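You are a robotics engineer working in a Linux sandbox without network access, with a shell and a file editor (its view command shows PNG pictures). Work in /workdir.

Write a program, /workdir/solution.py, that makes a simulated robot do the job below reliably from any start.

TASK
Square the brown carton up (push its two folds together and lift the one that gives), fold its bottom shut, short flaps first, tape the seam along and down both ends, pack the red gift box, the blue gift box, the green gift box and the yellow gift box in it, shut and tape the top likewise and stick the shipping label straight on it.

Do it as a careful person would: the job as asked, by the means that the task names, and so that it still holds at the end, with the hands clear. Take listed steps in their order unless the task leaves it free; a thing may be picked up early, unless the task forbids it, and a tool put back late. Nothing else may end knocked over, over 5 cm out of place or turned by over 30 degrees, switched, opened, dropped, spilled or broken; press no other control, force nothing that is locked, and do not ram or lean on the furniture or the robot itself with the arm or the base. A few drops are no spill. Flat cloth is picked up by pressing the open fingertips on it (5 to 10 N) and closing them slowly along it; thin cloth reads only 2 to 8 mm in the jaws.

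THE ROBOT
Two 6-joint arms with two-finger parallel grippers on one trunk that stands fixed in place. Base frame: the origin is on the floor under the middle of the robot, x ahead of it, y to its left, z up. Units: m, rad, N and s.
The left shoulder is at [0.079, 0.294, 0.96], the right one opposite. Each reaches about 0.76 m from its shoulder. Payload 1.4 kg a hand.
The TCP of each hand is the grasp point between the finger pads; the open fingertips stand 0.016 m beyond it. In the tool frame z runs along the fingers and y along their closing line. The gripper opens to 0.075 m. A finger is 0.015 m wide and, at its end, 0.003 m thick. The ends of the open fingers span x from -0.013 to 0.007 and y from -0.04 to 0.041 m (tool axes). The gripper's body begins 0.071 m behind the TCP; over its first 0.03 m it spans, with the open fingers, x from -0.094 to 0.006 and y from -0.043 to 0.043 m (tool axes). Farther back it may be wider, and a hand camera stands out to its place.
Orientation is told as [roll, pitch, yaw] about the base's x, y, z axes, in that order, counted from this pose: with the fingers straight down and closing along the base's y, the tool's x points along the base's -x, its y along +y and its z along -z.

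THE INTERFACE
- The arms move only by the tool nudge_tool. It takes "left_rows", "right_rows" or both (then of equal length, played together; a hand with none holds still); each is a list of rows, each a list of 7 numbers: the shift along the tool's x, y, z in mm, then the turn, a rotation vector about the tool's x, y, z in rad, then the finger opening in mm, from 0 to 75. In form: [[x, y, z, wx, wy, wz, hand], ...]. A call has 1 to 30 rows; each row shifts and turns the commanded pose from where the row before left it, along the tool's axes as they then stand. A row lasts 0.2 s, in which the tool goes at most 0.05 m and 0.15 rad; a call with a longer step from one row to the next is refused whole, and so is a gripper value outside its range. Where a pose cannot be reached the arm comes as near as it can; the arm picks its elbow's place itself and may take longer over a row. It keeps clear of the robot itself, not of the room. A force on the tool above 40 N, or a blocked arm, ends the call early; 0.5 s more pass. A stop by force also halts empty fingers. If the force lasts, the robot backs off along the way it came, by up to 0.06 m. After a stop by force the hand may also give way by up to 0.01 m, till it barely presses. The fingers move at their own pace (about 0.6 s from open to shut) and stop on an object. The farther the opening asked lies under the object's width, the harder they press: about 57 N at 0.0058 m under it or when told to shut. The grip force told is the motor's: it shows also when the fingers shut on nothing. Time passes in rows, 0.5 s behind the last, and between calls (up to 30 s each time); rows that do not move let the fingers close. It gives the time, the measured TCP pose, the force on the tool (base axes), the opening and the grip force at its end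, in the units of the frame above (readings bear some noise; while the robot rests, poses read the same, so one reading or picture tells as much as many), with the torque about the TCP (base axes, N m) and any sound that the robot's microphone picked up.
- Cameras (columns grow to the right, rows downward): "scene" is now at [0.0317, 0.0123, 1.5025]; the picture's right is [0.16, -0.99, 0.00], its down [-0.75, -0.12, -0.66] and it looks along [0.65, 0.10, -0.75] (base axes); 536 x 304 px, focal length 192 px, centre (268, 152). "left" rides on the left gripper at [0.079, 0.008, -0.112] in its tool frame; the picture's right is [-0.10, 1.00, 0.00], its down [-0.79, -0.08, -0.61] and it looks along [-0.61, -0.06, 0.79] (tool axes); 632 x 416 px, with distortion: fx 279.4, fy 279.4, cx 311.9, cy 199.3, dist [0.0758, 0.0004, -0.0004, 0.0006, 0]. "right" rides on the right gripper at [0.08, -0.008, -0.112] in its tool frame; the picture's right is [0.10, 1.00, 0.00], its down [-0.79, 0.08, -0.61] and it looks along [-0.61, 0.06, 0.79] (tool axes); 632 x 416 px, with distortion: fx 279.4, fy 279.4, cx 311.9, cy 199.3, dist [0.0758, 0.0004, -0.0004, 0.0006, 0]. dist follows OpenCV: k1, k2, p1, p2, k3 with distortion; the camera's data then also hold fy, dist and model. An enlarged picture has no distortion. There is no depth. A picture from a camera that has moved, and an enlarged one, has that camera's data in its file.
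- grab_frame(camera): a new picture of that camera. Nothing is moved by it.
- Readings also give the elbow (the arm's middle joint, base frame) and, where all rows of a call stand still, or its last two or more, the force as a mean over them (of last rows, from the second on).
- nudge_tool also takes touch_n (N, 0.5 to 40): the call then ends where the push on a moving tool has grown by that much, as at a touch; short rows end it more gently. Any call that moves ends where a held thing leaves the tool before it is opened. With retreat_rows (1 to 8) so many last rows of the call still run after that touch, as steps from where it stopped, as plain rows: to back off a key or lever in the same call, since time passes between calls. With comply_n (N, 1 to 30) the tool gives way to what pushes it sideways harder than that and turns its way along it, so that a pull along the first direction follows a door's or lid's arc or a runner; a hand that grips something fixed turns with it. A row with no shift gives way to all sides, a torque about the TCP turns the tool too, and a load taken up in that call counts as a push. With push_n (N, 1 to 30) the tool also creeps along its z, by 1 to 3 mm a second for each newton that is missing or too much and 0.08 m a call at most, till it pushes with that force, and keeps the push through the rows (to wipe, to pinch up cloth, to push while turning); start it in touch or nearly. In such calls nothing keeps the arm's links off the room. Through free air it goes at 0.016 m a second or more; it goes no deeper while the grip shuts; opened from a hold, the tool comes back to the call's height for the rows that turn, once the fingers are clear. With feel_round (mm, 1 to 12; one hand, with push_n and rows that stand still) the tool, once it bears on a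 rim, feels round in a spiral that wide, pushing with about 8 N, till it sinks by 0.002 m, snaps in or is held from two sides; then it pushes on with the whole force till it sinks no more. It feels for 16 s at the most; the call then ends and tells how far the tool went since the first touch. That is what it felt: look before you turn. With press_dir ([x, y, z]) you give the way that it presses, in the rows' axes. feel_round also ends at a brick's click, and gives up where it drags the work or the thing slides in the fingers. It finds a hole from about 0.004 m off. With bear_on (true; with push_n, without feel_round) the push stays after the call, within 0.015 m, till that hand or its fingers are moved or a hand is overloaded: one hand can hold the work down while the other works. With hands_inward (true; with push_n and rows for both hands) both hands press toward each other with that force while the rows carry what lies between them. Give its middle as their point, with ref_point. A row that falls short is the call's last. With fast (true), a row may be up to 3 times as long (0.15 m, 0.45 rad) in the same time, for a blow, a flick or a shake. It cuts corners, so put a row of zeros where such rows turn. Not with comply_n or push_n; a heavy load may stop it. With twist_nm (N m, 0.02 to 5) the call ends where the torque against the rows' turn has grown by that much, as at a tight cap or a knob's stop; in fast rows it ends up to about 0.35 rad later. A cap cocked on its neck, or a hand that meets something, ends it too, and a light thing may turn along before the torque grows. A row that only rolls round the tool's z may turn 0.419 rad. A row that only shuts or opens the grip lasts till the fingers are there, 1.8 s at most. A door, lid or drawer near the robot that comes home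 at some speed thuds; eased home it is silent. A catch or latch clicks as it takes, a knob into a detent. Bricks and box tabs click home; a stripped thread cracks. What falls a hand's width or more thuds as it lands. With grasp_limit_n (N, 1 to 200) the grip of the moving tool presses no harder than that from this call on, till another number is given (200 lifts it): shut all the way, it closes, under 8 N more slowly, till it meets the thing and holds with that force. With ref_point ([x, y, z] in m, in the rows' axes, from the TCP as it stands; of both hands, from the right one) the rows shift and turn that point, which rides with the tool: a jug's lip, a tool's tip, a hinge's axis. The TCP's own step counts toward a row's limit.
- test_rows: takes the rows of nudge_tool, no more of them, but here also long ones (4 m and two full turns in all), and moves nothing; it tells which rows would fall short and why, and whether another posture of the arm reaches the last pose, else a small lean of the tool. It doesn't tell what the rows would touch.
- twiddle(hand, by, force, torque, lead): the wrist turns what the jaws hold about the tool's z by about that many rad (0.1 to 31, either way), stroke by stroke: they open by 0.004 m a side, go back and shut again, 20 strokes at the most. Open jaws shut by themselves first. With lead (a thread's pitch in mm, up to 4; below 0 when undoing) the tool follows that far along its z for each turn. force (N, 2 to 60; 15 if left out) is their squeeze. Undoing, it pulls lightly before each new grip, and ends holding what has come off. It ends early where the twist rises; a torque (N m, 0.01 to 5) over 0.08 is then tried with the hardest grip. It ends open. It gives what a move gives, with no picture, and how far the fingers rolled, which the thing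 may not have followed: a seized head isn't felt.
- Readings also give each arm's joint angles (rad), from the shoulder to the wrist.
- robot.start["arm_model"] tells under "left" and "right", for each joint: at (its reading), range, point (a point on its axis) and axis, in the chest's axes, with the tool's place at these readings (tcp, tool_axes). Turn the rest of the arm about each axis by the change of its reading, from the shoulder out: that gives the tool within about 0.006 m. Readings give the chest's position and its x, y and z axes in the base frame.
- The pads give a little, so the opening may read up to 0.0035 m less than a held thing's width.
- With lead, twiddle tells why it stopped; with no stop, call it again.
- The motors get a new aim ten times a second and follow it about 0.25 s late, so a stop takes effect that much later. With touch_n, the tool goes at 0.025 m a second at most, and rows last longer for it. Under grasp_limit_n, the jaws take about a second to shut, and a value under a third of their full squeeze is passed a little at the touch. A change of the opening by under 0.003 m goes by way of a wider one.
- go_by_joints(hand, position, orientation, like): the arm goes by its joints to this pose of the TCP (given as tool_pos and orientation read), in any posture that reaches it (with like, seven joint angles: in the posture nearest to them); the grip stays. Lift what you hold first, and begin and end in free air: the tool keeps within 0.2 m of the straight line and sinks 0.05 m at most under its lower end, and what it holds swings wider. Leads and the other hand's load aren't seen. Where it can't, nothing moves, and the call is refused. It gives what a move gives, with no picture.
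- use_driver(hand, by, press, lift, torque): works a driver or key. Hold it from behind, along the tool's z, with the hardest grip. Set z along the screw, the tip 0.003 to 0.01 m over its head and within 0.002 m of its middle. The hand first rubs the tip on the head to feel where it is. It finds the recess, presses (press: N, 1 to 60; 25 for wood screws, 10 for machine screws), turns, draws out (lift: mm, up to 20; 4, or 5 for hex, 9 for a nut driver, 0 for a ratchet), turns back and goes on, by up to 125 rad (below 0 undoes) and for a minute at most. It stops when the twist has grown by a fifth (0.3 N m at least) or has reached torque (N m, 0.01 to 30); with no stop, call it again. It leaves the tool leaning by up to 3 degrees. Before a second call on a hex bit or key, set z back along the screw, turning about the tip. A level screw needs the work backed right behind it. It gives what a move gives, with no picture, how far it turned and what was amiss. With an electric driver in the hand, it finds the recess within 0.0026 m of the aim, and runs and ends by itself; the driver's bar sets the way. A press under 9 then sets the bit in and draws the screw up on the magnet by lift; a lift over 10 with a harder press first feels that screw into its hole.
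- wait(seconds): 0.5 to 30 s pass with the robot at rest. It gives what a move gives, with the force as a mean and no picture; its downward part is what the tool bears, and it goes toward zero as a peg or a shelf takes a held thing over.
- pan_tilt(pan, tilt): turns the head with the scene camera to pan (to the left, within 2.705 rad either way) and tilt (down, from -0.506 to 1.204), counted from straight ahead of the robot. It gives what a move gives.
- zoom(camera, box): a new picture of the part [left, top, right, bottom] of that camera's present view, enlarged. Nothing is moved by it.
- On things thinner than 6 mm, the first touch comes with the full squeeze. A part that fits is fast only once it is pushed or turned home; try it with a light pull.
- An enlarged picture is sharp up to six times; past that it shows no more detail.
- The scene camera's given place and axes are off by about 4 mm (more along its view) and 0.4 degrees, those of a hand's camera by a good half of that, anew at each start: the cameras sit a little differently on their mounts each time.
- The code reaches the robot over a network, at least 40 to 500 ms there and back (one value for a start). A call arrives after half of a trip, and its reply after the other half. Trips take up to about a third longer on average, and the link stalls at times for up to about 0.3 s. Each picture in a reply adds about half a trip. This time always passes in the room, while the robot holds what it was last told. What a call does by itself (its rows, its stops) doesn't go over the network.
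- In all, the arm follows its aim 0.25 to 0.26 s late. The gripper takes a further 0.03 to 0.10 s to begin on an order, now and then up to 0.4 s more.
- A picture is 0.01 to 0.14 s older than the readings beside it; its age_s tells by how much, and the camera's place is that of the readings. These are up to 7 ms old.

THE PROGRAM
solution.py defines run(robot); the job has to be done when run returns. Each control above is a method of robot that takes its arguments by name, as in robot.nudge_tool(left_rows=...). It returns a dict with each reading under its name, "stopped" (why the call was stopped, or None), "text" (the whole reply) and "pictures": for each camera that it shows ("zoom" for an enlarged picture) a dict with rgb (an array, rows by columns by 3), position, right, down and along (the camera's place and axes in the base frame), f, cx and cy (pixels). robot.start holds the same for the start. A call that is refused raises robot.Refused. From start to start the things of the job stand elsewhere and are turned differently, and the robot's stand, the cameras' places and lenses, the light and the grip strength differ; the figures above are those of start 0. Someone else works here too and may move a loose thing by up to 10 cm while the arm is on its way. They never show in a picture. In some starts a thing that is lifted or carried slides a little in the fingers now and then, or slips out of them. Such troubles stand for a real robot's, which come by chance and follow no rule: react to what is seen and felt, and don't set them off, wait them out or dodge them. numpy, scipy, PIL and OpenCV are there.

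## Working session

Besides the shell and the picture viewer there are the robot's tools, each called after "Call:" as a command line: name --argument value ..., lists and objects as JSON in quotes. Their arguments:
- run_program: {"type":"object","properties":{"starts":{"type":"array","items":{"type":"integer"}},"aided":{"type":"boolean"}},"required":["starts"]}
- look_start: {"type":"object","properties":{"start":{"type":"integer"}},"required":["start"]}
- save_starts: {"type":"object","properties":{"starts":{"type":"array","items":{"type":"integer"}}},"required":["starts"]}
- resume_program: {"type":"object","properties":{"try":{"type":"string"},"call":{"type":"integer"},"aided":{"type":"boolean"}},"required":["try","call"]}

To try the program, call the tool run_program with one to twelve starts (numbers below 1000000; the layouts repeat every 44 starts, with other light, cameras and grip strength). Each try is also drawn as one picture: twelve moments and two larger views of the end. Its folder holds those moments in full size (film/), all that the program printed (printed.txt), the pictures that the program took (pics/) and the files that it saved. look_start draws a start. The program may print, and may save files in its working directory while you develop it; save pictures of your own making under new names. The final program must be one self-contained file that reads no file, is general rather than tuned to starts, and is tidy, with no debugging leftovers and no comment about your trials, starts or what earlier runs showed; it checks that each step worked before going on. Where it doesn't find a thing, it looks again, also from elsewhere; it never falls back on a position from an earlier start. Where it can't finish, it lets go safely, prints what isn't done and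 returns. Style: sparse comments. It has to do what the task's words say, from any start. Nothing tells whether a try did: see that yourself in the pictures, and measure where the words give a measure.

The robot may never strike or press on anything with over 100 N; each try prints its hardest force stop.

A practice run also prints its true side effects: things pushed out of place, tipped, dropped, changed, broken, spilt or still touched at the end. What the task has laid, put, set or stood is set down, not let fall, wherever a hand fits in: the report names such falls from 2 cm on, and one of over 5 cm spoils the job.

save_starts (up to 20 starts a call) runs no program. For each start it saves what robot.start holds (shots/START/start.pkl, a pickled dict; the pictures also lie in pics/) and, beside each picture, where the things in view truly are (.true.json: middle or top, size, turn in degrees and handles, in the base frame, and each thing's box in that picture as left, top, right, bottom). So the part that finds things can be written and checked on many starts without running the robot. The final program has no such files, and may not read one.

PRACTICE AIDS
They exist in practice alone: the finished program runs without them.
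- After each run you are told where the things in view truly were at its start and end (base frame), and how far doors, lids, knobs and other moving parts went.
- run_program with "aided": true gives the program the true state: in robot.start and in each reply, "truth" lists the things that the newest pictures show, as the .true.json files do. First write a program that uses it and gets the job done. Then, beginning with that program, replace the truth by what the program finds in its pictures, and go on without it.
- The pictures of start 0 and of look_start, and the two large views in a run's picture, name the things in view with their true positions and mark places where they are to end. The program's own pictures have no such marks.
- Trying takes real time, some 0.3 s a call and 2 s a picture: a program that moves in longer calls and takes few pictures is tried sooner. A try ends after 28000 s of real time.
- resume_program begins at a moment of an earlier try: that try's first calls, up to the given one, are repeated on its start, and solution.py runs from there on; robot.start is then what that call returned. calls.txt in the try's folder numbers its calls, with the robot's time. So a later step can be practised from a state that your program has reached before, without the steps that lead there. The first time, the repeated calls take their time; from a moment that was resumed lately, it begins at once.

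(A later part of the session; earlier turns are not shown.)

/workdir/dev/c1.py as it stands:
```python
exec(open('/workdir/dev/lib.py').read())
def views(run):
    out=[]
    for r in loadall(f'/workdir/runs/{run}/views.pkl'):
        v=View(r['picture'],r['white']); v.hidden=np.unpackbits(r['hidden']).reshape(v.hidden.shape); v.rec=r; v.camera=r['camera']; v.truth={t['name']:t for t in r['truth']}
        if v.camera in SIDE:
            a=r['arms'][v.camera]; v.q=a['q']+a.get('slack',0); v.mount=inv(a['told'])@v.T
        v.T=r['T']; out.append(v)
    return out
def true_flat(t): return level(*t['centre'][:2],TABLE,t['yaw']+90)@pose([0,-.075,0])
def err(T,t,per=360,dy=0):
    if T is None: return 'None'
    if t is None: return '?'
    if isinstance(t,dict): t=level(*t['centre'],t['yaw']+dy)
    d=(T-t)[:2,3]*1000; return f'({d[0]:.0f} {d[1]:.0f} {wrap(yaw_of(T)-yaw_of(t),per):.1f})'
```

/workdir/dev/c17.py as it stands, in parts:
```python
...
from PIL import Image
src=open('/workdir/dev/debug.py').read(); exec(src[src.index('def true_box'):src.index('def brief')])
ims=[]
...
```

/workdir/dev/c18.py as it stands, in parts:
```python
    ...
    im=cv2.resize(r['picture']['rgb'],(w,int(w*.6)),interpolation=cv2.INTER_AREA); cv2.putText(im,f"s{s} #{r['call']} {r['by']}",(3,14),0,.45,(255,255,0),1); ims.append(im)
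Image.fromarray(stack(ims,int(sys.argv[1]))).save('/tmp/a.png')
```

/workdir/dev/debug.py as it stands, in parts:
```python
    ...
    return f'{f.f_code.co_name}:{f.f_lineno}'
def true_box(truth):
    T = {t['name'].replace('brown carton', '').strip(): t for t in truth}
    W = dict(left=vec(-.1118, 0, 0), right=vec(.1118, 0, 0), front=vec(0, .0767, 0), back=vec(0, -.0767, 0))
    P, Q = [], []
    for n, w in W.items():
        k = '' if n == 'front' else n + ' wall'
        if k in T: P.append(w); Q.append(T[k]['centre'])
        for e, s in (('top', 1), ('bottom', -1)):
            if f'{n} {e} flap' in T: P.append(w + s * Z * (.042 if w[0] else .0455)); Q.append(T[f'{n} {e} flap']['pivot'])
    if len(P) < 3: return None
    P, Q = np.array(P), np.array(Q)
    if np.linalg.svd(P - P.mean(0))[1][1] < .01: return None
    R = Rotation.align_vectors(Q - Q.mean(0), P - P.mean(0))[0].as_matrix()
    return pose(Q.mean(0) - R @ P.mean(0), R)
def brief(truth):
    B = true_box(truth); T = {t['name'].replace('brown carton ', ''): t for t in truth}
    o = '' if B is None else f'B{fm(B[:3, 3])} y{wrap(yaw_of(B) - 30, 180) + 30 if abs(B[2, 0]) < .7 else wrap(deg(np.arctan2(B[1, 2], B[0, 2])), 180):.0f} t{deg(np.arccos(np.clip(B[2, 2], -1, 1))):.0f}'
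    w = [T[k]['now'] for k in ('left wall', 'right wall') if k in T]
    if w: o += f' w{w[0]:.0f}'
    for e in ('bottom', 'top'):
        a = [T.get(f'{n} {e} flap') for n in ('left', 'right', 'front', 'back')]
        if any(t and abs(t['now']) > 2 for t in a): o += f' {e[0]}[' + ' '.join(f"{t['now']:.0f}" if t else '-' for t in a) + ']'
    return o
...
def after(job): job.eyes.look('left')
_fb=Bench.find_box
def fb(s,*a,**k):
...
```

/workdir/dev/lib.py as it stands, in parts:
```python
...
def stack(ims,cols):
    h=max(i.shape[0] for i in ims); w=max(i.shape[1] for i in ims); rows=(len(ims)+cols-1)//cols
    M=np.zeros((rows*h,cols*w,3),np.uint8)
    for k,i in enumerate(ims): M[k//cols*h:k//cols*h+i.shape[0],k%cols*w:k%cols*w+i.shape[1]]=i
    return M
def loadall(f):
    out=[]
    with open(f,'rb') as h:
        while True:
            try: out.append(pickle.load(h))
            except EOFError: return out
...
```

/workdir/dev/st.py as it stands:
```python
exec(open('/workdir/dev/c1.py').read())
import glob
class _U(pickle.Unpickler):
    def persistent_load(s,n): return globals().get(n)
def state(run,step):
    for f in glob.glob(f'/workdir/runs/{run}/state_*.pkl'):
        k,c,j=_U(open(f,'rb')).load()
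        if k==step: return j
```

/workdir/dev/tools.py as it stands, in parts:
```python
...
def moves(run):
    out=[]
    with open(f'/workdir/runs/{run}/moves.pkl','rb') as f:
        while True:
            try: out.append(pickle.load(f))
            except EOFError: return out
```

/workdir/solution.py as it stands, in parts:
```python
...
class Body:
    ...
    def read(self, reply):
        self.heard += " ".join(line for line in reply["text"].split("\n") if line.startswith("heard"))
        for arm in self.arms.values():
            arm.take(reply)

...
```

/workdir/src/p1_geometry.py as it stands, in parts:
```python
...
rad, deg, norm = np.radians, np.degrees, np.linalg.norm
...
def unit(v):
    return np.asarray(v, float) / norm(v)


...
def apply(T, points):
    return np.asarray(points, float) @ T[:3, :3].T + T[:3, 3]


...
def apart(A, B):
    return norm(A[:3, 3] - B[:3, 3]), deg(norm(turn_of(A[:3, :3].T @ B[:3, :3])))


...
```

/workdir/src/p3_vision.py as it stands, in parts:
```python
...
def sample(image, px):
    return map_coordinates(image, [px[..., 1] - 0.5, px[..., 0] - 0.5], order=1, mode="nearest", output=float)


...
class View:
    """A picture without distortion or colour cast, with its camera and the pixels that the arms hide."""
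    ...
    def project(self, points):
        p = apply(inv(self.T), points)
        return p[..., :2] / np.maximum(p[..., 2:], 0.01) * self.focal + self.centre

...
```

```bash
cd /workdir; python3 - <<'E'
exec(open('/workdir/dev/st.py').read())
M=list(loadall('runs/038_start1/moves.pkl'))
print([(m['call'],m['by']) for m in M][:6])
for m in M[:2]:
    print(m['call'],np.array(m['rows']['left'])[:4], m['arms']['left']['push'])
E
head -8 runs/038_start1/notes.txt | cut -c1-200; grep -n -B3 -A12 "def after" runs/038_start1/solution.py | tail -22; sed -n 1,3p runs/038_start1/calls.txt; grep -B6 -A3 "blocked" runs/010_start2/notes.txt | cut -c1-220; grep -B5 -A2 -m1 "blocked" runs/011_start2/notes.txt | cut -c1-220;
```

```text
[(232, 'after:1401'), (234, 'take_gun:1240'), (235, 'take_gun:1241'), (236, 'take_gun:1242'), (237, 'take_gun:1242'), (238, 'take_gun:1243')]
232 [[ 7.2766  1.6677 -1.392  -0.0005  0.0317  0.0096 75.    ]
 [11.6797  3.1373  1.3136 -0.0086  0.0397  0.017  75.    ]] [0. 0. 0.]
resumed /workdir/runs/035_start1/state_478.90_0.355.pkl 478.9
== end @231 479s
   > stopped in row 2 (left hand): the arm was blocked (hand on something outside); the commanded pose is now the measured one
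 #232 480s after:1401 l(366 -52 924) e(0 0 0) F(0 0 3) w75 B(416 -13 861) y25 t180 w92 b[- 90 85 76] t[- -0 2 -]
   found tape gun (485 -476 769) 11
 #234 484s take_gun:1240 r(447 -490 824) e(-2 11 -5) F(0 0 -1) w60 B(416 -13 861) y25 t180 w92 b[- 89 83 71] t[- -0 2 -]
 #235 487s take_gun:1241 r(443 -486 749) e(-7 15 0) F(-5 2 8) w60 B(416 -13 861) y25 t180 w92 b[- 89 82 70] t[- -0 2 -]
 #236 488s take_gun:1242 r(443 -486 749) e(-7 15 0) F(-4 2 7) w60 B(416 -13 861) y25 t180 w92 b[- 89 82 69] t[- -0 2 -]
1391-_f=Bench.find
1392-def ff(s,name,*a,**k):
1393-    T=_f(s,name,*a,**k)
1394-    if isinstance(T,np.ndarray): note('   found',name,fm(T[:3,3]),f'{yaw_of(T):.0f}')
1395-    return T
1396-Bench.find=ff
1397-def gt(job,tag=''):
1398-    t=SPY.truth.get('red tape gun'); a=job.right; S=job.seam(); T=a.at@inv(job.hold); G=inv(S)@T
1399-    note('  ##',tag,'roller',fm(apply(G,ROLLER)),f'p{deg(np.arctan2(-G[2,0],-G[0,0])):.0f}','F',fm(a.force@S[:3,:3],1),'drag',getattr(job,'drag',vec(0)).round(1),'gun',fm(T[:3,3]),f'y{yaw_of(T):.0f} t{deg(np.arccos(T[2,2])):.0f} low{apply(T,ROLLER)[2]*1000-12:.0f}','|',t and (fm(t['centre']),t['yaw'],t['tilt'],t['foot_top_z'][0]))
1400:def after(job):
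1401-    job.move(left=job.left.goal,push=dict(left=-14*Z)); job.take_gun(); gt(job,'lifted'); note(SPY.truth.get('red tape gun'))
1402-    job.swing(right=[shifted(job.right.goal,vec(0,.05,.15)),job.gun_at([-.14,0,.04],50)],speed=.15,exact=True)
1403-    job.eyes.look('left'); gt(job,'hover'); note(job.see_gun()); gt(job,'seen')
1404-    P=max(p for p in range(50,80) if job.right.margin(job.gun_at([-.145,0,-.045],p))>.08); note('P',P)
1405-    job.move(right=[job.gun_at([-.155,0,.0],52),job.gun_at([-.145,0,-.04],P-1)],speed=.05,exact=True); gt(job,'behind')
1406-    job.felt,job.drag=np.zeros(3),np.zeros(2)
1407-    def go(L):
1408-        for s in L: job.run_roller([s]); gt(job,fm(s[:2]))
1409-    def see(): r=job.see_gun(); gt(job,f'seen{r} box {fm(job.box[:3,3])} {yaw_of(job.box):.0f}')
1410-    go([(-END,-.04,-90,P,3)]); see()
1411-    go([(-END,w,-90,P,f) for w,f in ((-.036,3),(-.024,3),(-.012,3),(0,2.5))])
1412-    job.felt*=0
1 3.4 s nudge_tool
2 4.6 s pan_tilt
3 4.7 s grab_frame
## 20 bw 178, in [0.322, 0.101, 0.831] y-89, lw 2, rw 2
 t19.6 r (360 -164 843) e(3 -44 -19)(-11 -0 -2) F(-0 -16 2) w0.0
## 50 bw 178, in [0.322, 0.112, 0.842] y-89, lw 2, rw 2
 t23.7 r (378 -155 842) e(22 -137 -54)(-31 -5 -6) F(-1 -34 6) w0.0
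## 90 bw 178, in [0.328, 0.112, 0.842] y-85, lw 2, rw 2
 t26.1 r (370 -162 843) e(14 -118 -51)(-31 -3 -5) F(-2 -2 0) w0.0
   > stopped in row 3 (right hand): the arm was blocked (hand on something outside); the commanded pose is now the measured one
## 80 bw 178, lw 2, rw 2
 t28.9 r (364 -144 852) e(8 -72 -35)(-20 -1 -4) F(2 -22 6) w0.0
## 70 bw 178, lw 2, rw 2
 t22.0 l (356 190 759) e(-1 -11 2)(-2 0 0) F(-1 29 2) w0.0
 t22.0 r (355 -171 762) e(-2 10 -4)(2 1 -0) F(1 -30 -2) w0.0
## 30 bw 178, in [0.32, 0.089, 0.819] y-90, lw 2, rw 2
 t23.7 l (356 196 759) e(-1 -4 2)(-0 1 0) F(-0 2 -0) w0.0
 t23.7 r (356 -177 762) e(-1 4 -4)(1 1 -0) F(0 -2 -0) w0.0
   > stopped in row 4 (left hand): the arm was blocked (hand on something outside); the commanded pose is now the measured one
## 35 bw 178, in [0.319, 0.09, 0.819] y-90, lw 2, rw 2
 t27.3 l (356 198 756) e(-1 -2 -1)(-0 0 0) F(2 0 1) w0.0Traceback (most recent call last):
  File "<stdin>", line 5, in <module>
KeyError: 'left'
```

```bash
cd /workdir; cat > dev/k11.py <<'E'
exec(open('/workdir/dev/st.py').read())
out=[]
for d in sorted(glob.glob('runs/051_start*')+glob.glob('runs/047_start*')):
    M=list(loadall(d+'/moves.pkl'))
    for i,m in enumerate(M[1:],1):
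      for s in m['rows']:
        a0=M[i-1]['arms'][s]; a=m['arms'][s]; R=np.array(m['rows'][s])
        l0=apart(a0['command'],a0['told'])[0]*1000; l1=apart(a['command'],a['told'])[0]*1000
        c=(a['command']-a0['command'])[:3,3]*1000; t=(a['told']-a0['told'])[:3,3]*1000
        if norm(c)>3: out.append((float(round(t@unit(c),1)),float(round(norm(t),1)),round(norm(c)),round(l0),round(l1),len(R),round(norm(a['force'])),m['by'][:10],d[5:].replace('start',''),m['call']))
print('along moved cmd lag0 lag1 rows F')
for o in sorted([o for o in out if o[4]>80 and o[4]>o[3]])[:12]: print(o)
print()
for o in sorted([o for o in out if o[4]>80 and o[4]>o[3]],key=lambda o:o[6]/o[4])[:6]: print(o)
print()
for o in sorted([o for o in out if o[4]>80],key=lambda o:-o[4])[:6]: print(o)
E
python3 dev/k11.py
```

```text
along moved cmd lag0 lag1 rows F
(1.5, 1.6, 32, 55, 82, 2, 15, 'bear_down:', '047_5', 244)
(1.6, 1.9, 15, 72, 84, 2, 11, 'bear_down:', '047_2', 216)
(1.7, 1.8, 37, 54, 86, 2, 17, 'bear_down:', '051_2', 508)
(1.7, 1.9, 35, 57, 87, 2, 18, 'bear_down:', '047_0', 192)
(1.7, 1.9, 38, 58, 91, 2, 20, 'bear_down:', '051_7', 504)
(1.7, 2.0, 33, 56, 84, 2, 18, 'bear_down:', '051_5', 292)
(1.8, 1.9, 33, 53, 82, 2, 15, 'bear_down:', '051_4', 265)
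(1.9, 1.9, 33, 56, 85, 2, 15, 'bear_down:', '051_16', 366)
(2.0, 2.0, 33, 55, 84, 2, 17, 'bear_down:', '051_16', 298)
(2.0, 2.3, 36, 56, 86, 2, 18, 'bear_down:', '047_3', 228)
(2.2, 2.4, 17, 71, 83, 2, 18, 'bear_down:', '051_4', 509)
(2.2, 2.7, 17, 88, 100, 2, 28, 'bear_down:', '051_8', 503)

(3.2, 3.4, 19, 82, 95, 2, 11, 'bear_down:', '051_17', 560)
(2.8, 3.9, 17, 79, 92, 2, 11, 'bear_down:', '051_16', 332)
(3.1, 3.7, 17, 80, 92, 2, 11, 'bear_down:', '051_4', 231)
(64.7, 69.2, 139, 5, 82, 11, 10, 'fold_long_', '047_0', 143)
(3.2, 3.7, 19, 84, 98, 2, 12, 'bear_down:', '051_17', 244)
(3.9, 4.8, 18, 83, 96, 2, 12, 'bear_down:', '047_0', 161)

(4.3, 5.0, 18, 99, 109, 2, 27, 'bear_down:', '051_17', 624)
(3.6, 4.1, 18, 96, 108, 2, 25, 'bear_down:', '051_11', 547)
(3.5, 4.1, 18, 96, 108, 2, 26, 'bear_down:', '051_18', 580)
(4.4, 4.9, 18, 97, 107, 2, 24, 'bear_down:', '051_17', 593)
(2.8, 3.5, 18, 89, 102, 2, 28, 'bear_down:', '051_18', 542)
(3.4, 4.0, 16, 91, 101, 2, 24, 'bear_down:', '051_4', 546)
```

```bash
cd /workdir; F='s/ t180//; s/ w[89][0-9]//; s/ b\[[^]]*\] t\[/ t[/; s/run_roller:1514/run/; s/fly_roller:1528/fly/; s/ t0//'; for s in 3 17; do grep -B9 "tape_top:1556" runs/051_start$s/notes.txt | sed "$F" | cut -c1-125; done; grep -B7 "tape_near_end" runs/051_start16/notes.txt | sed "$F" | cut -c1-125;  grep -B16 "tape_near_end" runs/051_start17/notes.txt | sed "$F" | cut -c1-125
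```

```text
 #650 run (-76 -2 5) p62 d(-7 1) T(-74 -6 12) B(402 9 787) y25 t[90 90 90 47]
 #651 tape_top:1551 l(379 31 868) e(0 10 -4) F(2 -1 -1) w75 B(402 9 787) y25 t[90 90 90 47]
 #652 tape_top:1552 l(398 161 876) e(-4 5 -5) F(-3 -1 -0) w40 B(402 8 787) y25 t[90 90 90 47]
   hold (-37 -19 -24) 22
 #655 run (-75 -5 10) p57 d(-7 2) T(-75 -4 11) B(402 9 787) y25 t[90 90 90 47]
 #656 run (-57 -5 10) p54 d(-4 3) T(-57 -6 11) B(401 8 787) y25 t[90 90 90 47]
 #657 run (-36 -5 10) p53 d(-0 5) T(-37 -6 12) B(401 8 787) y25 t[90 90 90 47]
 #658 run (-16 -4 9) p50 d(1 7) T(-15 -5 11) B(401 8 787) y25 t[90 90 90 47]
 #659 run (0 -2 9) p47 d(2 8) T(-1 -4 12) B(401 8 787) y25 t[90 90 90 47] snap
FAILED tape the top Trouble('the tape has parted early') tape_seam:1581 tape_top:1556 need_tape:1524
 #631 bear_down:1531 l(410 -13 856) e(-4 3 13) F(-8 6 22) w75 B(432 -30 787) y16 t[88 89 54 70]
 #632 fly (-122 3 26) p70 d(0 0) T(-118 -14 29) B(435 -35 787) y14 t[88 89 54 70]
   hold (-41 -18 -19) 20
 #635 fly (-119 8 34) p58 d(0 0) T(-114 3 35) B(436 -37 787) y13 t[88 89 54 70]
 #636 run (-118 8 25) p57 d(0 0) T(-117 -0 30) B(436 -37 787) y13 t[88 89 54 70]
 #637 run (-116 13 20) p55 d(14 -3) T(-120 3 24) B(435 -37 787) y13 t[88 89 55 70]
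 #638 tape_top:1551 l(402 -23 872) e(-7 -7 -1) F(2 -2 -1) w75 B(396 -54 787) y8 t[88 88 56 53]
 #639 tape_top:1552 l(444 108 882) e(-15 -7 1) F(-6 -1 1) w40 B(407 102 787) y-51 t[87 88 39 52] snap
   hold (-38 -18 -18) 21
FAILED tape the top Trouble('the tape has parted early') tape_seam:1581 tape_top:1556 need_tape:1524
 #294 run (76 -1 15) p42 d(4 -1) T(73 -6 11) B(380 -21 861) y19 t[0 - -2 -] rip
 #295 run (90 1 15) p41 d(4 -1) T(88 -5 11) B(380 -21 861) y19 t[0 - -2 -]
 #296 run (103 0 15) p40 d(4 -1) T(101 -5 11) B(380 -21 861) y19 t[0 - -3 -] rip
 #297 fly (137 3 -10) p39 d(0 0) T(138 -3 -17) B(380 -21 861) y19 t[0 - -3 -]
 #298 bear_down:1531 l(434 10 910) e(2 -0 -5) F(-0 2 17) w40 B(380 -21 861) y19 t[0 - -3 -]
 #299 run (98 8 29) p29 d(0 0) T(96 1 25) B(380 -21 861) y19 t[0 - -3 -] rip
 #300 run (73 13 17) p29 d(16 -3) T(72 7 11) B(380 -21 861) y19 t[0 - -3 -] snap
FAILED tape the bottom Trouble('the tape has parted early') tape_seam:1582 tape_near_end:1566 need_tape:1524
 #277 fly (137 3 -16) p39 d(0 0) T(144 -3 -16) B(383 -19 861) y17 t[0 - -2 -]
 #278 bear_down:1531 l(431 12 913) e(-5 -1 -2) F(-0 0 16) w40 B(383 -19 861) y17 t[0 - -2 -]
 #279 run (98 11 14) p31 d(0 0) T(105 3 14) B(383 -19 861) y17 t[0 - -2 -]
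 #280 run (72 15 12) p29 d(12 -4) T(75 9 12) B(383 -19 861) y17 t[0 - -2 -]
 #281 run (63 15 10) p28 d(25 -9) T(68 7 11) B(383 -19 861) y17 t[0 - -2 -] rip
 #282 run (62 11 9) p26 d(25 -14) T(65 4 12) B(383 -19 861) y17 t[0 - -2 -]
 #283 run (58 9 7) p25 d(25 -18) T(61 3 11) B(383 -19 861) y17 t[0 - -2 -]
 #284 run (55 5 7) p24 d(25 -22) T(57 -0 11) B(383 -19 861) y17 t[0 - -2 -]
 #285 run (46 2 10) p29 d(25 -23) T(49 -5 11) B(383 -19 861) y17 t[0 - -2 -] rip
 #286 run (41 2 9) p32 d(25 -24) T(44 -5 12) B(383 -19 861) y17 t[0 - -2 -]
 #287 run (37 0 9) p35 d(25 -25) T(41 -7 11) B(383 -19 861) y17 t[0 - -2 -]
 #288 run (32 0 9) p39 d(25 -25) T(35 -8 11) B(383 -20 861) y17 t[0 - -2 -] rip
 #289 run (27 -3 9) p42 d(25 -25) T(31 -11 12) B(383 -20 861) y17 t[0 - -2 -]
 #290 run (18 -3 9) p44 d(25 -24) T(22 -9 12) B(384 -20 861) y17 t[0 - -2 -]
 #291 bear_down:1531 l(431 12 913) e(-5 -1 -2) F(-1 1 15) w40 B(384 -20 861) y17 t[0 - -2 -]
 #292 fly (125 3 32) p42 d(0 0) T(132 -4 33) B(384 -20 861) y17 t[0 - -2 -] rip, rip
FAILED tape the bottom Trouble('the tape is not cut') tape_seam:1582 tape_near_end:1571
```

```bash
cd /workdir; cat > dev/t1.py <<'E'
import re,sys,glob
for d in sorted(glob.glob(f'/workdir/runs/{sys.argv[1]}_start*'),key=lambda d:int(d.split('start')[1])):
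    L=[l for l in open(d+'/notes.txt') if 'roller' in l and ' T(' in l]
    P=[(('f' if 'fly' in l else 'r'),[int(x) for x in re.search(r' \(([-\d ]+)\) p',l)[1].split()],[int(x) for x in re.search(r'T\(([-\d ]+)\)',l)[1].split()],'S'*l.count('snap')+'*'*l.count('rip')) for l in L]
    for i,p in enumerate(P[:-1]):
        near=sys.argv[2]=='near'
        if p[0]=='f' and P[i+1][0]=='r' and (p[1][0]>115 if near else p[1][0]<-115 and p[1][2]<0):
            run=[]
            for q in P[i+1:]:
                if q[0]=='f': break
                run.append(q)
            print(d.split('start')[1].ljust(2),f"fly {p[1][0]},{p[1][2]} T{p[2][0]},{p[2][2]} | u{run[0][1][0]}/{run[0][2][0]} "+' '.join(f"{q[1][2]}/{q[2][2]}{q[3]}" for q in run[:9]))
E
python3 dev/t1.py 051 near; python3 dev/t1.py 047 near; echo; python3 dev/t1.py 051 far
```

```text
0  fly 133,-14 T137,-15 | u122/125 -12/-10* -15/-16 -29/-30* -38/-39 -48/-49* -56/-57 -55/-55 -55/-54S
2  fly 141,-20 T141,-21 | u124/127 -8/-12* -15/-20* -29/-34 -39/-45* -49/-55 -55/-60 -54/-58 -54/-59S
2  fly 143,-21 T145,-19 | u122/128 -8/-12* -17/-21* -25/-29 -37/-41* -47/-50S*
3  fly 141,-18 T143,-21 | u124/127 -8/-13* -18/-24* -27/-32 -37/-43* -47/-52 -57/-62 -51/-54 -50/-53S
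4  fly 135,-13 T133,-14 | u125/126 -13/-14* -15/-19 -27/-30* -37/-39 -43/-46* -53/-56 -53/-56 -52/-56S
5  fly 134,-17 T140,-15 | u120/127 -11/-9* -18/-17 -32/-30* -41/-40 -49/-47* -57/-55 -57/-54 -56/-53S
7  fly 138,-19 T142,-22 | u122/126 -9/-12* -12/-17 -27/-32* -37/-42* -47/-50 -57/-61 -53/-56 -53/-56S
7  fly 142,-21 T146,-22 | u123/127 -10/-12* -18/-21* -28/-30 -36/-38 -43/-47* -55/-58S*
8  fly 132,-18 T139,-13 | u116/128 -13/-8* -20/-17 -35/-32* -43/-40* -50/-48 -58/-54 -57/-54 -57/-53S
11 fly 136,-16 T138,-17 | u122/127 -13/-14* -21/-23* -30/-31 -40/-42* -49/-50 -54/-54 -56/-54 -54/-53S
13 fly 143,-16 T143,-22 | u126/126 -12/-16* -12/-19 -23/-30* -33/-40* -44/-52 -49/-58 -52/-59 -53/-60S
16 fly 137,-10 T138,-17 | u98/96 29/25* 17/11S
16 fly 138,-13 T139,-17 | u126/128 -6/-10* -11/-15 -25/-29* -32/-35 -39/-44* -47/-52 -49/-55 -48/-54S
17 fly 137,-16 T144,-16 | u98/105 14/14 12/12 10/11* 9/12 7/11 7/11 10/11* 9/12 9/11
17 fly 139,-17 T145,-16 | u119/127 -8/-10* -20/-22* -31/-32 -37/-39* -48/-50 -54/-55 -54/-55 -53/-54S
18 fly 138,-15 T137,-16 | u125/127 -9/-10* -12/-15 -27/-30* -32/-36 -42/-46* -51/-55 -51/-53 -51/-53S
0  fly 134,-13 T138,-13 | u122/126 -11/-9* -13/-15 -27/-29* -36/-35 -45/-46* -53/-54 -53/-54 -54/-53S
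2  fly 136,-26 T136,-26 | u122/127 -23/-25 -25/-27 -36/-38 -44/-45 -51/-53 -58/-60
3  fly 140,-13 T136,-20 | u129/125 -13/-20* -13/-21 -19/-28 -29/-37 -38/-48* -47/-57 -50/-58 -49/-57S
5  fly 134,-15 T136,-15 | u123/127 -15/-15* -15/-15 -28/-29* -38/-40 -46/-48* -56/-56 -54/-54 -53/-55S
11 fly 139,-9 T134,-17 | u128/125 -6/-14* -8/-17 -16/-25* -29/-37 -37/-47* -50/-57 -47/-55 -46/-55S

0  fly -142,-42 T-134,-42 | u-129/-124 -43/-44* -37/-38* -36/-37 -16/-18* -11/-13 7/7*
0  fly -141,-48 T-135,-49 | u-128/-126 -50/-49* -22/-21S*
0  fly -140,-53 T-131,-53 | u-128/-126 -50/-49* -43/-43S*
0  fly -139,-49 T-130,-51 | u-128/-127 -52/-53* -39/-41S**
2  fly -140,-41 T-132,-42 | u-124/-126 -43/-39* -48/-45 -36/-33 -22/-20* -17/-13* 10/13
2  fly -137,-45 T-129,-43 | u-125/-126 -44/-38* -40/-38 -22/-38 -11/-6* -11/-22* -4/7**
3  fly -138,-42 T-132,-45 | u-119/-125 -49/-51 -43/-44* -34/-34* -16/-19* -5/-6 -8/-10
3  fly -132,-52 T-130,-56 | u-123/-127 -49/-52* -46/-48 -38/-41S*
3  fly -143,-38 T-137,-39 | u-123/-125 -45/-44* -44/-42 -35/-33* -13/-11* -13/-11 8/11
3  fly -138,-42 T-132,-44 | u-123/-125 -55/-55* -46/-45S*
4  fly -138,-44 T-138,-52 | u-115/-125 -50/-59 -43/-49 -31/-38 -21/-29* -9/-15* -6/-12
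4  fly -144,-26 T-146,-34 | u-120/-125 -45/-54* -42/-51 -35/-43S*
4  fly -137,-39 T-137,-45 | u-120/-127 -48/-53* -38/-44S**
4  fly -135,-41 T-134,-46 | u-120/-125 -48/-52* -44/-49 -36/-40S*
5  fly -136,-51 T-128,-53 | u-117/-124 -50/-52 -41/-43* -32/-35* -22/-24 -10/-11* -7/-10
5  fly -143,-40 T-136,-42 | u-126/-125 -45/-47* -22/-22S**
5  fly -137,-43 T-130,-45 | u-123/-125 -43/-44S**
7  fly -139,-49 T-135,-51 | u-112/-126 -48/-48 -32/-31* -30/-30 -22/-22 -15/-14* -3/-4
7  fly -135,-43 T-130,-42 | u-122/-126 -46/-43* -45/-43 -30/-29* -16/-15* -15/-15 -9/-6
8  fly -138,-54 T-125,-59 | u-122/-126 -48/-53 -28/-31* -25/-29 -25/-29 -19/-24 -8/-13*
8  fly -139,-47 T-126,-48 | u-130/-124 -47/-48* -35/-33S*
8  fly -138,-42 T-130,-43 | u-129/-125 -46/-47S**
8  fly -139,-45 T-130,-45 | u-128/-125 -47/-48* -41/-42S*
11 fly -139,-46 T-135,-54 | u-124/-125 -46/-55 -42/-51 -28/-36* -23/-31 -14/-23 -1/-9*
11 fly -135,-46 T-131,-56 | u-124/-125 -49/-60* -46/-59 -31/-44S**
11 fly -147,-24 T-143,-33 | u-125/-125 -45/-56* -46/-56 -45/-54* -13/-23S*
11 fly -136,-39 T-133,-49 | u-123/-126 -58/-71* -32/-43S**
13 fly -138,-45 T-126,-44 | u-118/-125 -50/-46* -44/-40 -33/-29* -10/-5* -16/-12 -1/2
16 fly -144,-44 T-143,-49 | u-118/-125 -49/-51 -48/-52 -30/-33* -23/-26* -9/-12* -13/-17*
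16 fly -136,-42 T-136,-45 | u-118/-124 -48/-51 -44/-47 -31/-33* -24/-25 -19/-22 -11/-14*
16 fly -138,-40 T-136,-43 | u-114/-124 -49/-52* -38/-40S*
16 fly -131,-52 T-131,-57 | u-120/-123 -45/-51* -35/-40S*
16 fly -136,-43 T-136,-49 | u-121/-125 -43/-48* -40/-44S*
17 fly -142,-36 T-136,-34 | u-122/-125 -47/-45* -38/-37* -32/-31 -14/-11* -15/-12 8/17*
17 fly -134,-47 T-130,-48 | u-122/-124 -46/-46* -42/-42 -31/-30* -23/-22 -11/-8* -9/-8
17 fly -135,-46 T-128,-46 | u-123/-123 -50/-49S**
17 fly -139,-44 T-132,-43 | u-125/-123 -49/-47S**
17 fly -134,-50 T-126,-48 | u-126/-125 -38/-34* -37/-34 -35/-31 -23/-18* -15/-10 5/10
18 fly -133,-51 T-131,-62 | u-117/-126 -49/-60 -40/-49* -35/-45 2/-7* -21/-31* -4/-10*
18 fly -140,-33 T-138,-43 | u-122/-124 -50/-60* -42/-52* -32/-42S*
18 fly -130,-58 T-126,-71 | u-122/-124 -49/-61* -31/-42S**
18 fly -139,-41 T-138,-53 | u-123/-124 -44/-57* -41/-53* -28/-38S*
```

```bash
cd /workdir; cat > dev/c19.py <<'E'
# far tail of the bottom strip as seen halfway through the turn-over
exec(open('/workdir/dev/st.py').read())
from PIL import Image
src=open('/workdir/dev/debug.py').read(); exec(src[src.index('def true_box'):src.index('def brief')])
ims=[]
for d in sorted(glob.glob(f'runs/{sys.argv[1]}_start*'),key=lambda d:int(d.split('start')[1])):
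    c=[l for l in open(f'{d}/notes.txt') if l.startswith(f'== 9 ')]
    if not c: continue
    c=int(c[0].split('@')[1].split()[0])
    r=[r for r in loadall(f'{d}/views.pkl') if r['call']>c and r['by'].startswith('find_box')][0]
    v=View(r['picture'],r['white']); v.T=r['T']; B=true_box(r['truth'])
    y,z=np.meshgrid(np.arange(.06,-.06,-.0005),np.arange(-.055,.055,.0005))
    px=v.project(apply(B,np.stack([0*y+.1135*np.sign(B[2,0]),y,z],-1))); im=np.clip(np.stack([sample(v.rgb[...,k],px) for k in range(3)],-1),0,255).astype(np.uint8)
    for k in range(5): cv2.line(im,(0,int(15+40*k)),(25,int(15+40*k)),(255,255,0),1)
    cv2.putText(im,d.split('start')[1],(30,200),0,.6,(255,255,255),2); ims.append(im)
Image.fromarray(stack(ims,6)).save('/tmp/a.png')
E
rm -f /tmp/a.png; python3 dev/c19.py 051
```

```text
(no output)
```

View /tmp/a.png

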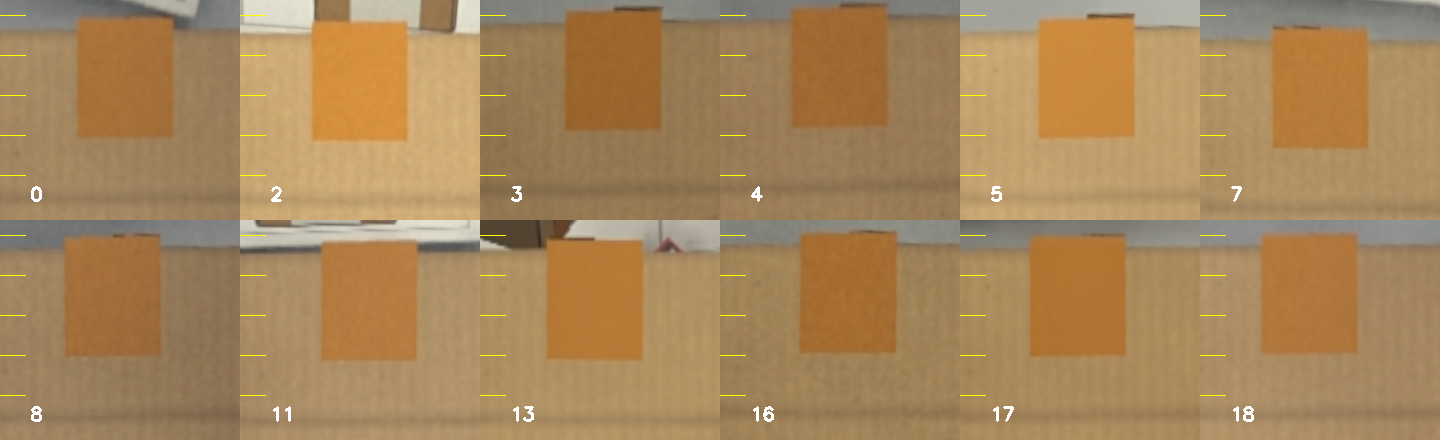

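```bash
cd /workdir; rm -f /tmp/a.png; python3 dev/c17.py 051 0:17 3:17 4:17 5:17 7:17 8:17 11:17 16:17 17:17 18:17 2:end 7:end
```

```text
(no output)
```

View /tmp/a.png

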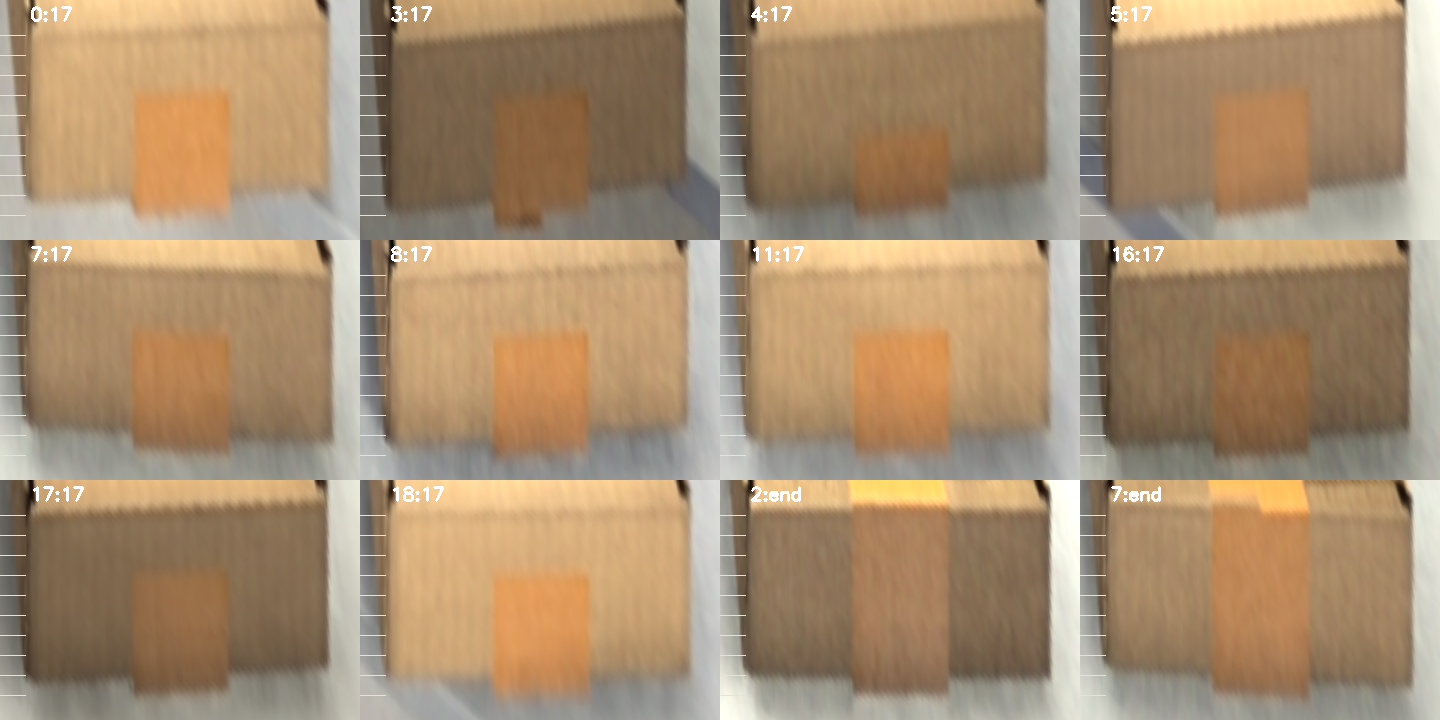

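```bash
cd /workdir; F='s/ B(.*\]//; s/run_roller:1514/run/; s/fly_roller:1528/fly/'; for s in 4 8 11; do sed -n '/== 7/,/== 8/p' runs/051_start$s/notes.txt | grep -E "roller" | head -7 | sed "$F" ; echo; done; python3 - <<'E'
import re,glob
import numpy as np
for d in sorted(glob.glob(f'/workdir/runs/051_start*'),key=lambda d:int(d.split('start')[1])):
    t=open(d+'/notes.txt').read(); t=t[t.index('== 7'):t.index('== 8')]
    P=[([int(x) for x in re.search(r' \(([-\d ]+)\) p',l)[1].split()],[int(x) for x in re.search(r'T\(([-\d ]+)\)',l)[1].split()]) for l in t.split('\n') if 'run_roller' in l and ' T(' in l]
    print(d.split('start')[1].ljust(2),'v:',' '.join(f'{p[1][1]}' for p in P[-27:]),'| err',' '.join(f'{p[1][1]-p[0][1]}' for p in P[-27::6]),'| werr',' '.join(f'{p[1][2]-p[0][2]}' for p in P[-27::6]))
E
```

```text
 #230 fly (-138 4 -44) p73 d(0 0) T(-138 4 -52)
 #232 run (-115 2 -50) p77 d(0 0) T(-125 6 -59)
 #233 run (-106 1 -43) p79 d(5 -1) T(-126 6 -49)
 #234 run (-106 -1 -31) p78 d(9 -1) T(-126 2 -38)
 #235 run (-106 -1 -21) p76 d(9 -1) T(-126 2 -29) rip
 #236 run (-105 -1 -9) p76 d(10 -0) T(-123 3 -15) rip
 #237 run (-105 -0 -6) p77 d(8 0) T(-124 2 -12)

 #211 fly (-138 1 -54) p76 d(0 0) T(-125 2 -59)
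 #213 run (-122 -0 -48) p77 d(0 0) T(-126 5 -53)
 #214 run (-121 -1 -28) p76 d(4 0) T(-125 1 -31) rip
 #215 run (-120 -2 -25) p76 d(-0 1) T(-126 1 -29)
 #216 run (-120 -2 -25) p76 d(-2 1) T(-125 2 -29)
 #217 run (-122 -0 -19) p76 d(-0 2) T(-123 5 -24)
 #218 run (-121 -0 -8) p75 d(3 2) T(-126 6 -13) rip

 #236 fly (-139 -1 -46) p77 d(0 0) T(-135 1 -54)
 #238 run (-124 -2 -46) p78 d(0 0) T(-125 1 -55)
 #239 run (-121 -1 -42) p77 d(3 1) T(-125 3 -51)
 #240 run (-120 -0 -28) p77 d(6 1) T(-124 3 -36) rip
 #241 run (-120 -0 -23) p76 d(6 1) T(-125 3 -31)
 #242 run (-120 -0 -14) p76 d(7 1) T(-125 4 -23)
 #243 run (-121 -0 -1) p76 d(8 1) T(-126 4 -9) rip

0  v: 5 6 6 9 9 3 4 7 -5 -5 -5 -5 -6 -6 -5 -10 -9 -6 -5 -2 -4 -7 -7 -9 -8 -8 -8 | err 3 -2 -4 -4 -8 | werr -1 4 5 3 -1
2  v: -1 -2 -5 -6 -6 -12 4 7 3 0 -3 -2 -2 -3 -2 -4 -3 -10 -10 -6 -7 -7 -7 -6 -7 -6 -6 | err -4 -1 0 -8 -7 | werr 4 4 4 4 -5
3  v: 1 2 2 3 3 4 -8 -6 -6 -4 -3 2 -2 -2 -2 -9 -11 -10 -9 -10 -10 -11 -11 -11 -9 -11 -10 | err 5 -5 0 -8 -9 | werr -2 1 -2 2 -5
4  v: 6 6 2 2 3 2 1 1 1 0 1 3 2 -1 0 -4 -5 -5 -5 -3 -6 -6 -6 -6 -7 -7 -9 | err 4 -1 0 -4 -8 | werr -9 -1 0 4 -3
5  v: 5 2 2 1 2 2 0 2 1 1 0 -1 -1 -2 -1 -5 -6 -5 -5 -2 -5 -6 -6 -7 -6 -9 -8 | err 2 -4 -3 -5 -7 | werr -2 3 3 5 2
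7  v: -2 -2 -1 0 -4 -3 2 5 0 0 0 0 0 -1 -2 -10 -10 -9 -10 -9 -12 -12 -11 -11 -10 -11 -10 | err -3 -2 0 -9 -11 | werr 0 3 1 1 -4
8  v: 5 1 1 2 5 6 -5 -5 -4 -1 0 -1 0 -1 -1 -8 -9 -9 -7 -5 -8 -8 -9 -11 -12 -14 -12 | err 5 -9 0 -6 -13 | werr -5 4 2 5 4
11 v: 1 3 3 3 4 4 -5 -5 -1 0 1 0 0 1 -1 -10 -9 -9 -10 -6 -8 -9 -10 -11 -13 -13 -14 | err 3 -7 0 -8 -12 | werr -9 0 2 2 0
13 v: -3 -2 -1 -2 0 0 7 5 5 0 -1 -1 -1 0 0 -10 -11 -10 -7 -2 -3 -6 -7 -6 -6 -7 -8 | err -3 3 -1 -6 -5 | werr 4 3 2 0 -9
16 v: 2 4 6 7 8 8 3 8 0 -1 -2 -3 -3 -3 -4 -8 -8 -6 -7 -5 -5 -5 -5 -9 -9 -8 -7 | err 3 -2 -1 -6 -9 | werr -3 0 0 -2 -5
17 v: 4 4 0 0 1 1 -3 -4 1 2 2 0 0 0 0 -3 -4 -5 -4 3 0 -3 -3 -4 -5 -5 -5 | err 5 -5 1 -5 -7 | werr 0 4 2 4 -1
18 v: 1 1 3 3 4 4 -1 0 2 3 3 2 2 1 0 -1 -2 -2 -3 -1 -4 -4 -4 -6 -5 -5 -4 | err 2 -3 1 -4 -7 | werr -11 -3 -3 0 -4
```

```bash
cd /workdir; rm -f /tmp/a.png; python3 dev/c19.py 047; F='s/ B(.*\]//; s/run_roller:[0-9]*/run/; s/fly_roller:[0-9]*/fly/'; sed -n '/== 7/,/== 8/p' runs/047_start2/notes.txt | grep -E "roller" | sed "$F" | awk '{printf "%s;", $0} END {print ""}' | sed 's/ d([^)]*)//g; s/#[0-9]* //g'; python3 dev/t1.py 047 far
```

```text
 fly (-144 -0 -36) p75 T(-140 8 -44); run (-117 3 -55) p78 T(-125 8 -64); run (-113 2 -43) p78 T(-123 8 -47); run (-112 2 -31) p77 T(-125 9 -36); run (-111 2 -15) p77 T(-125 9 -18); run (-110 2 -10) p76 T(-124 9 -13); run (-110 3 -1) p76 T(-124 9 -6); fly (-114 4 26) p68 T(-126 9 22); fly (-90 4 26) p64 T(-93 8 23); run (-86 13 1) p65 T(-90 21 2); run (-85 13 -1) p61 T(-88 22 2); run (-83 10 0) p57 T(-87 23 2); run (-62 10 -0) p54 T(-65 23 2); run (-41 9 -1) p52 T(-44 23 2); run (-20 7 -2) p50 T(-23 22 1); run (5 1 -2) p48 T(-11 23 1); run (21 2 -3) p47 T(4 23 2); run (39 3 -3) p44 T(22 23 2); run (43 19 -5) p39 T(39 23 3); run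 (71 9 -5) p38 T(69 22 3); run (87 7 -5) p35 T(85 23 4); run (99 7 -4) p35 T(99 22 5); fly (136 3 -26) p39 T(136 19 -26); run (122 8 -23) p35 T(127 23 -25); run (116 6 -25) p36 T(125 19 -27); run (116 3 -36) p38 T(126 17 -38); run (116 1 -44) p40 T(127 13 -45); run (115 0 -51) p42 T(126 13 -53); run (114 -1 -58) p37 T(126 12 -60);
0  fly -136,-62 T-127,-68 | u-122/-126 -49/-53 -47/-53 -31/-34* -21/-25 -2/-4* -4/-8
2  fly -144,-36 T-140,-44 | u-117/-125 -55/-64 -43/-47 -31/-36 -15/-18 -10/-13 -1/-6
3  fly -139,-44 T-138,-54 | u-115/-125 -47/-57 -38/-46* -41/-50 -24/-33* -22/-31 5/-5*
5  fly -141,-36 T-137,-42 | u-122/-126 -45/-50 -44/-49 -29/-33* -27/-32 -15/-22 6/3*
11 fly -137,-41 T-133,-53 | u-123/-125 -43/-58 -43/-58 -31/-45* -15/-27* -9/-21 -7/-20*
```

View /tmp/a.png

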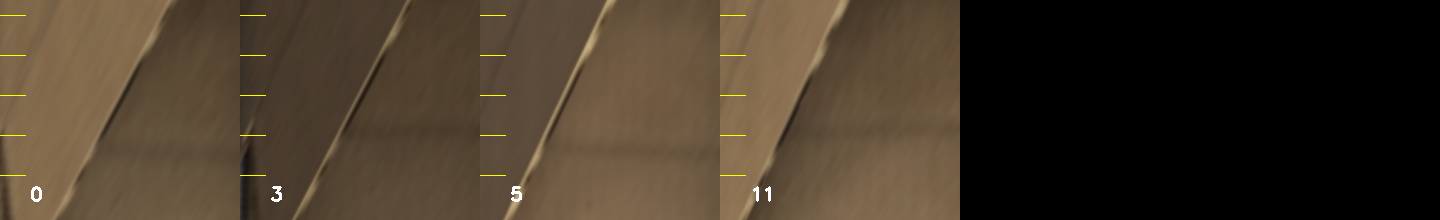

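```bash
cd /workdir; rm -f /tmp/a.png; sed "s/== 9 /== 8 /" dev/c19.py > /tmp/c.py; python3 /tmp/c.py 047; grep -E "roller" runs/047_start2/notes.txt | sed -n '3p;12p' | cut -c1-200
```

```text
 #218 run_roller:1382 (-113 2 -43) p78 d(7 -1) T(-123 8 -47) B(374 45 863) y13 t177 w87 b[90 92 90 1] t[- - 12 -]
 #232 run_roller:1382 (-83 10 0) p57 d(-4 -9) T(-87 23 2) B(368 58 860) y16 t179 w88 b[106 90 90 1] t[0 - 15 -]
```

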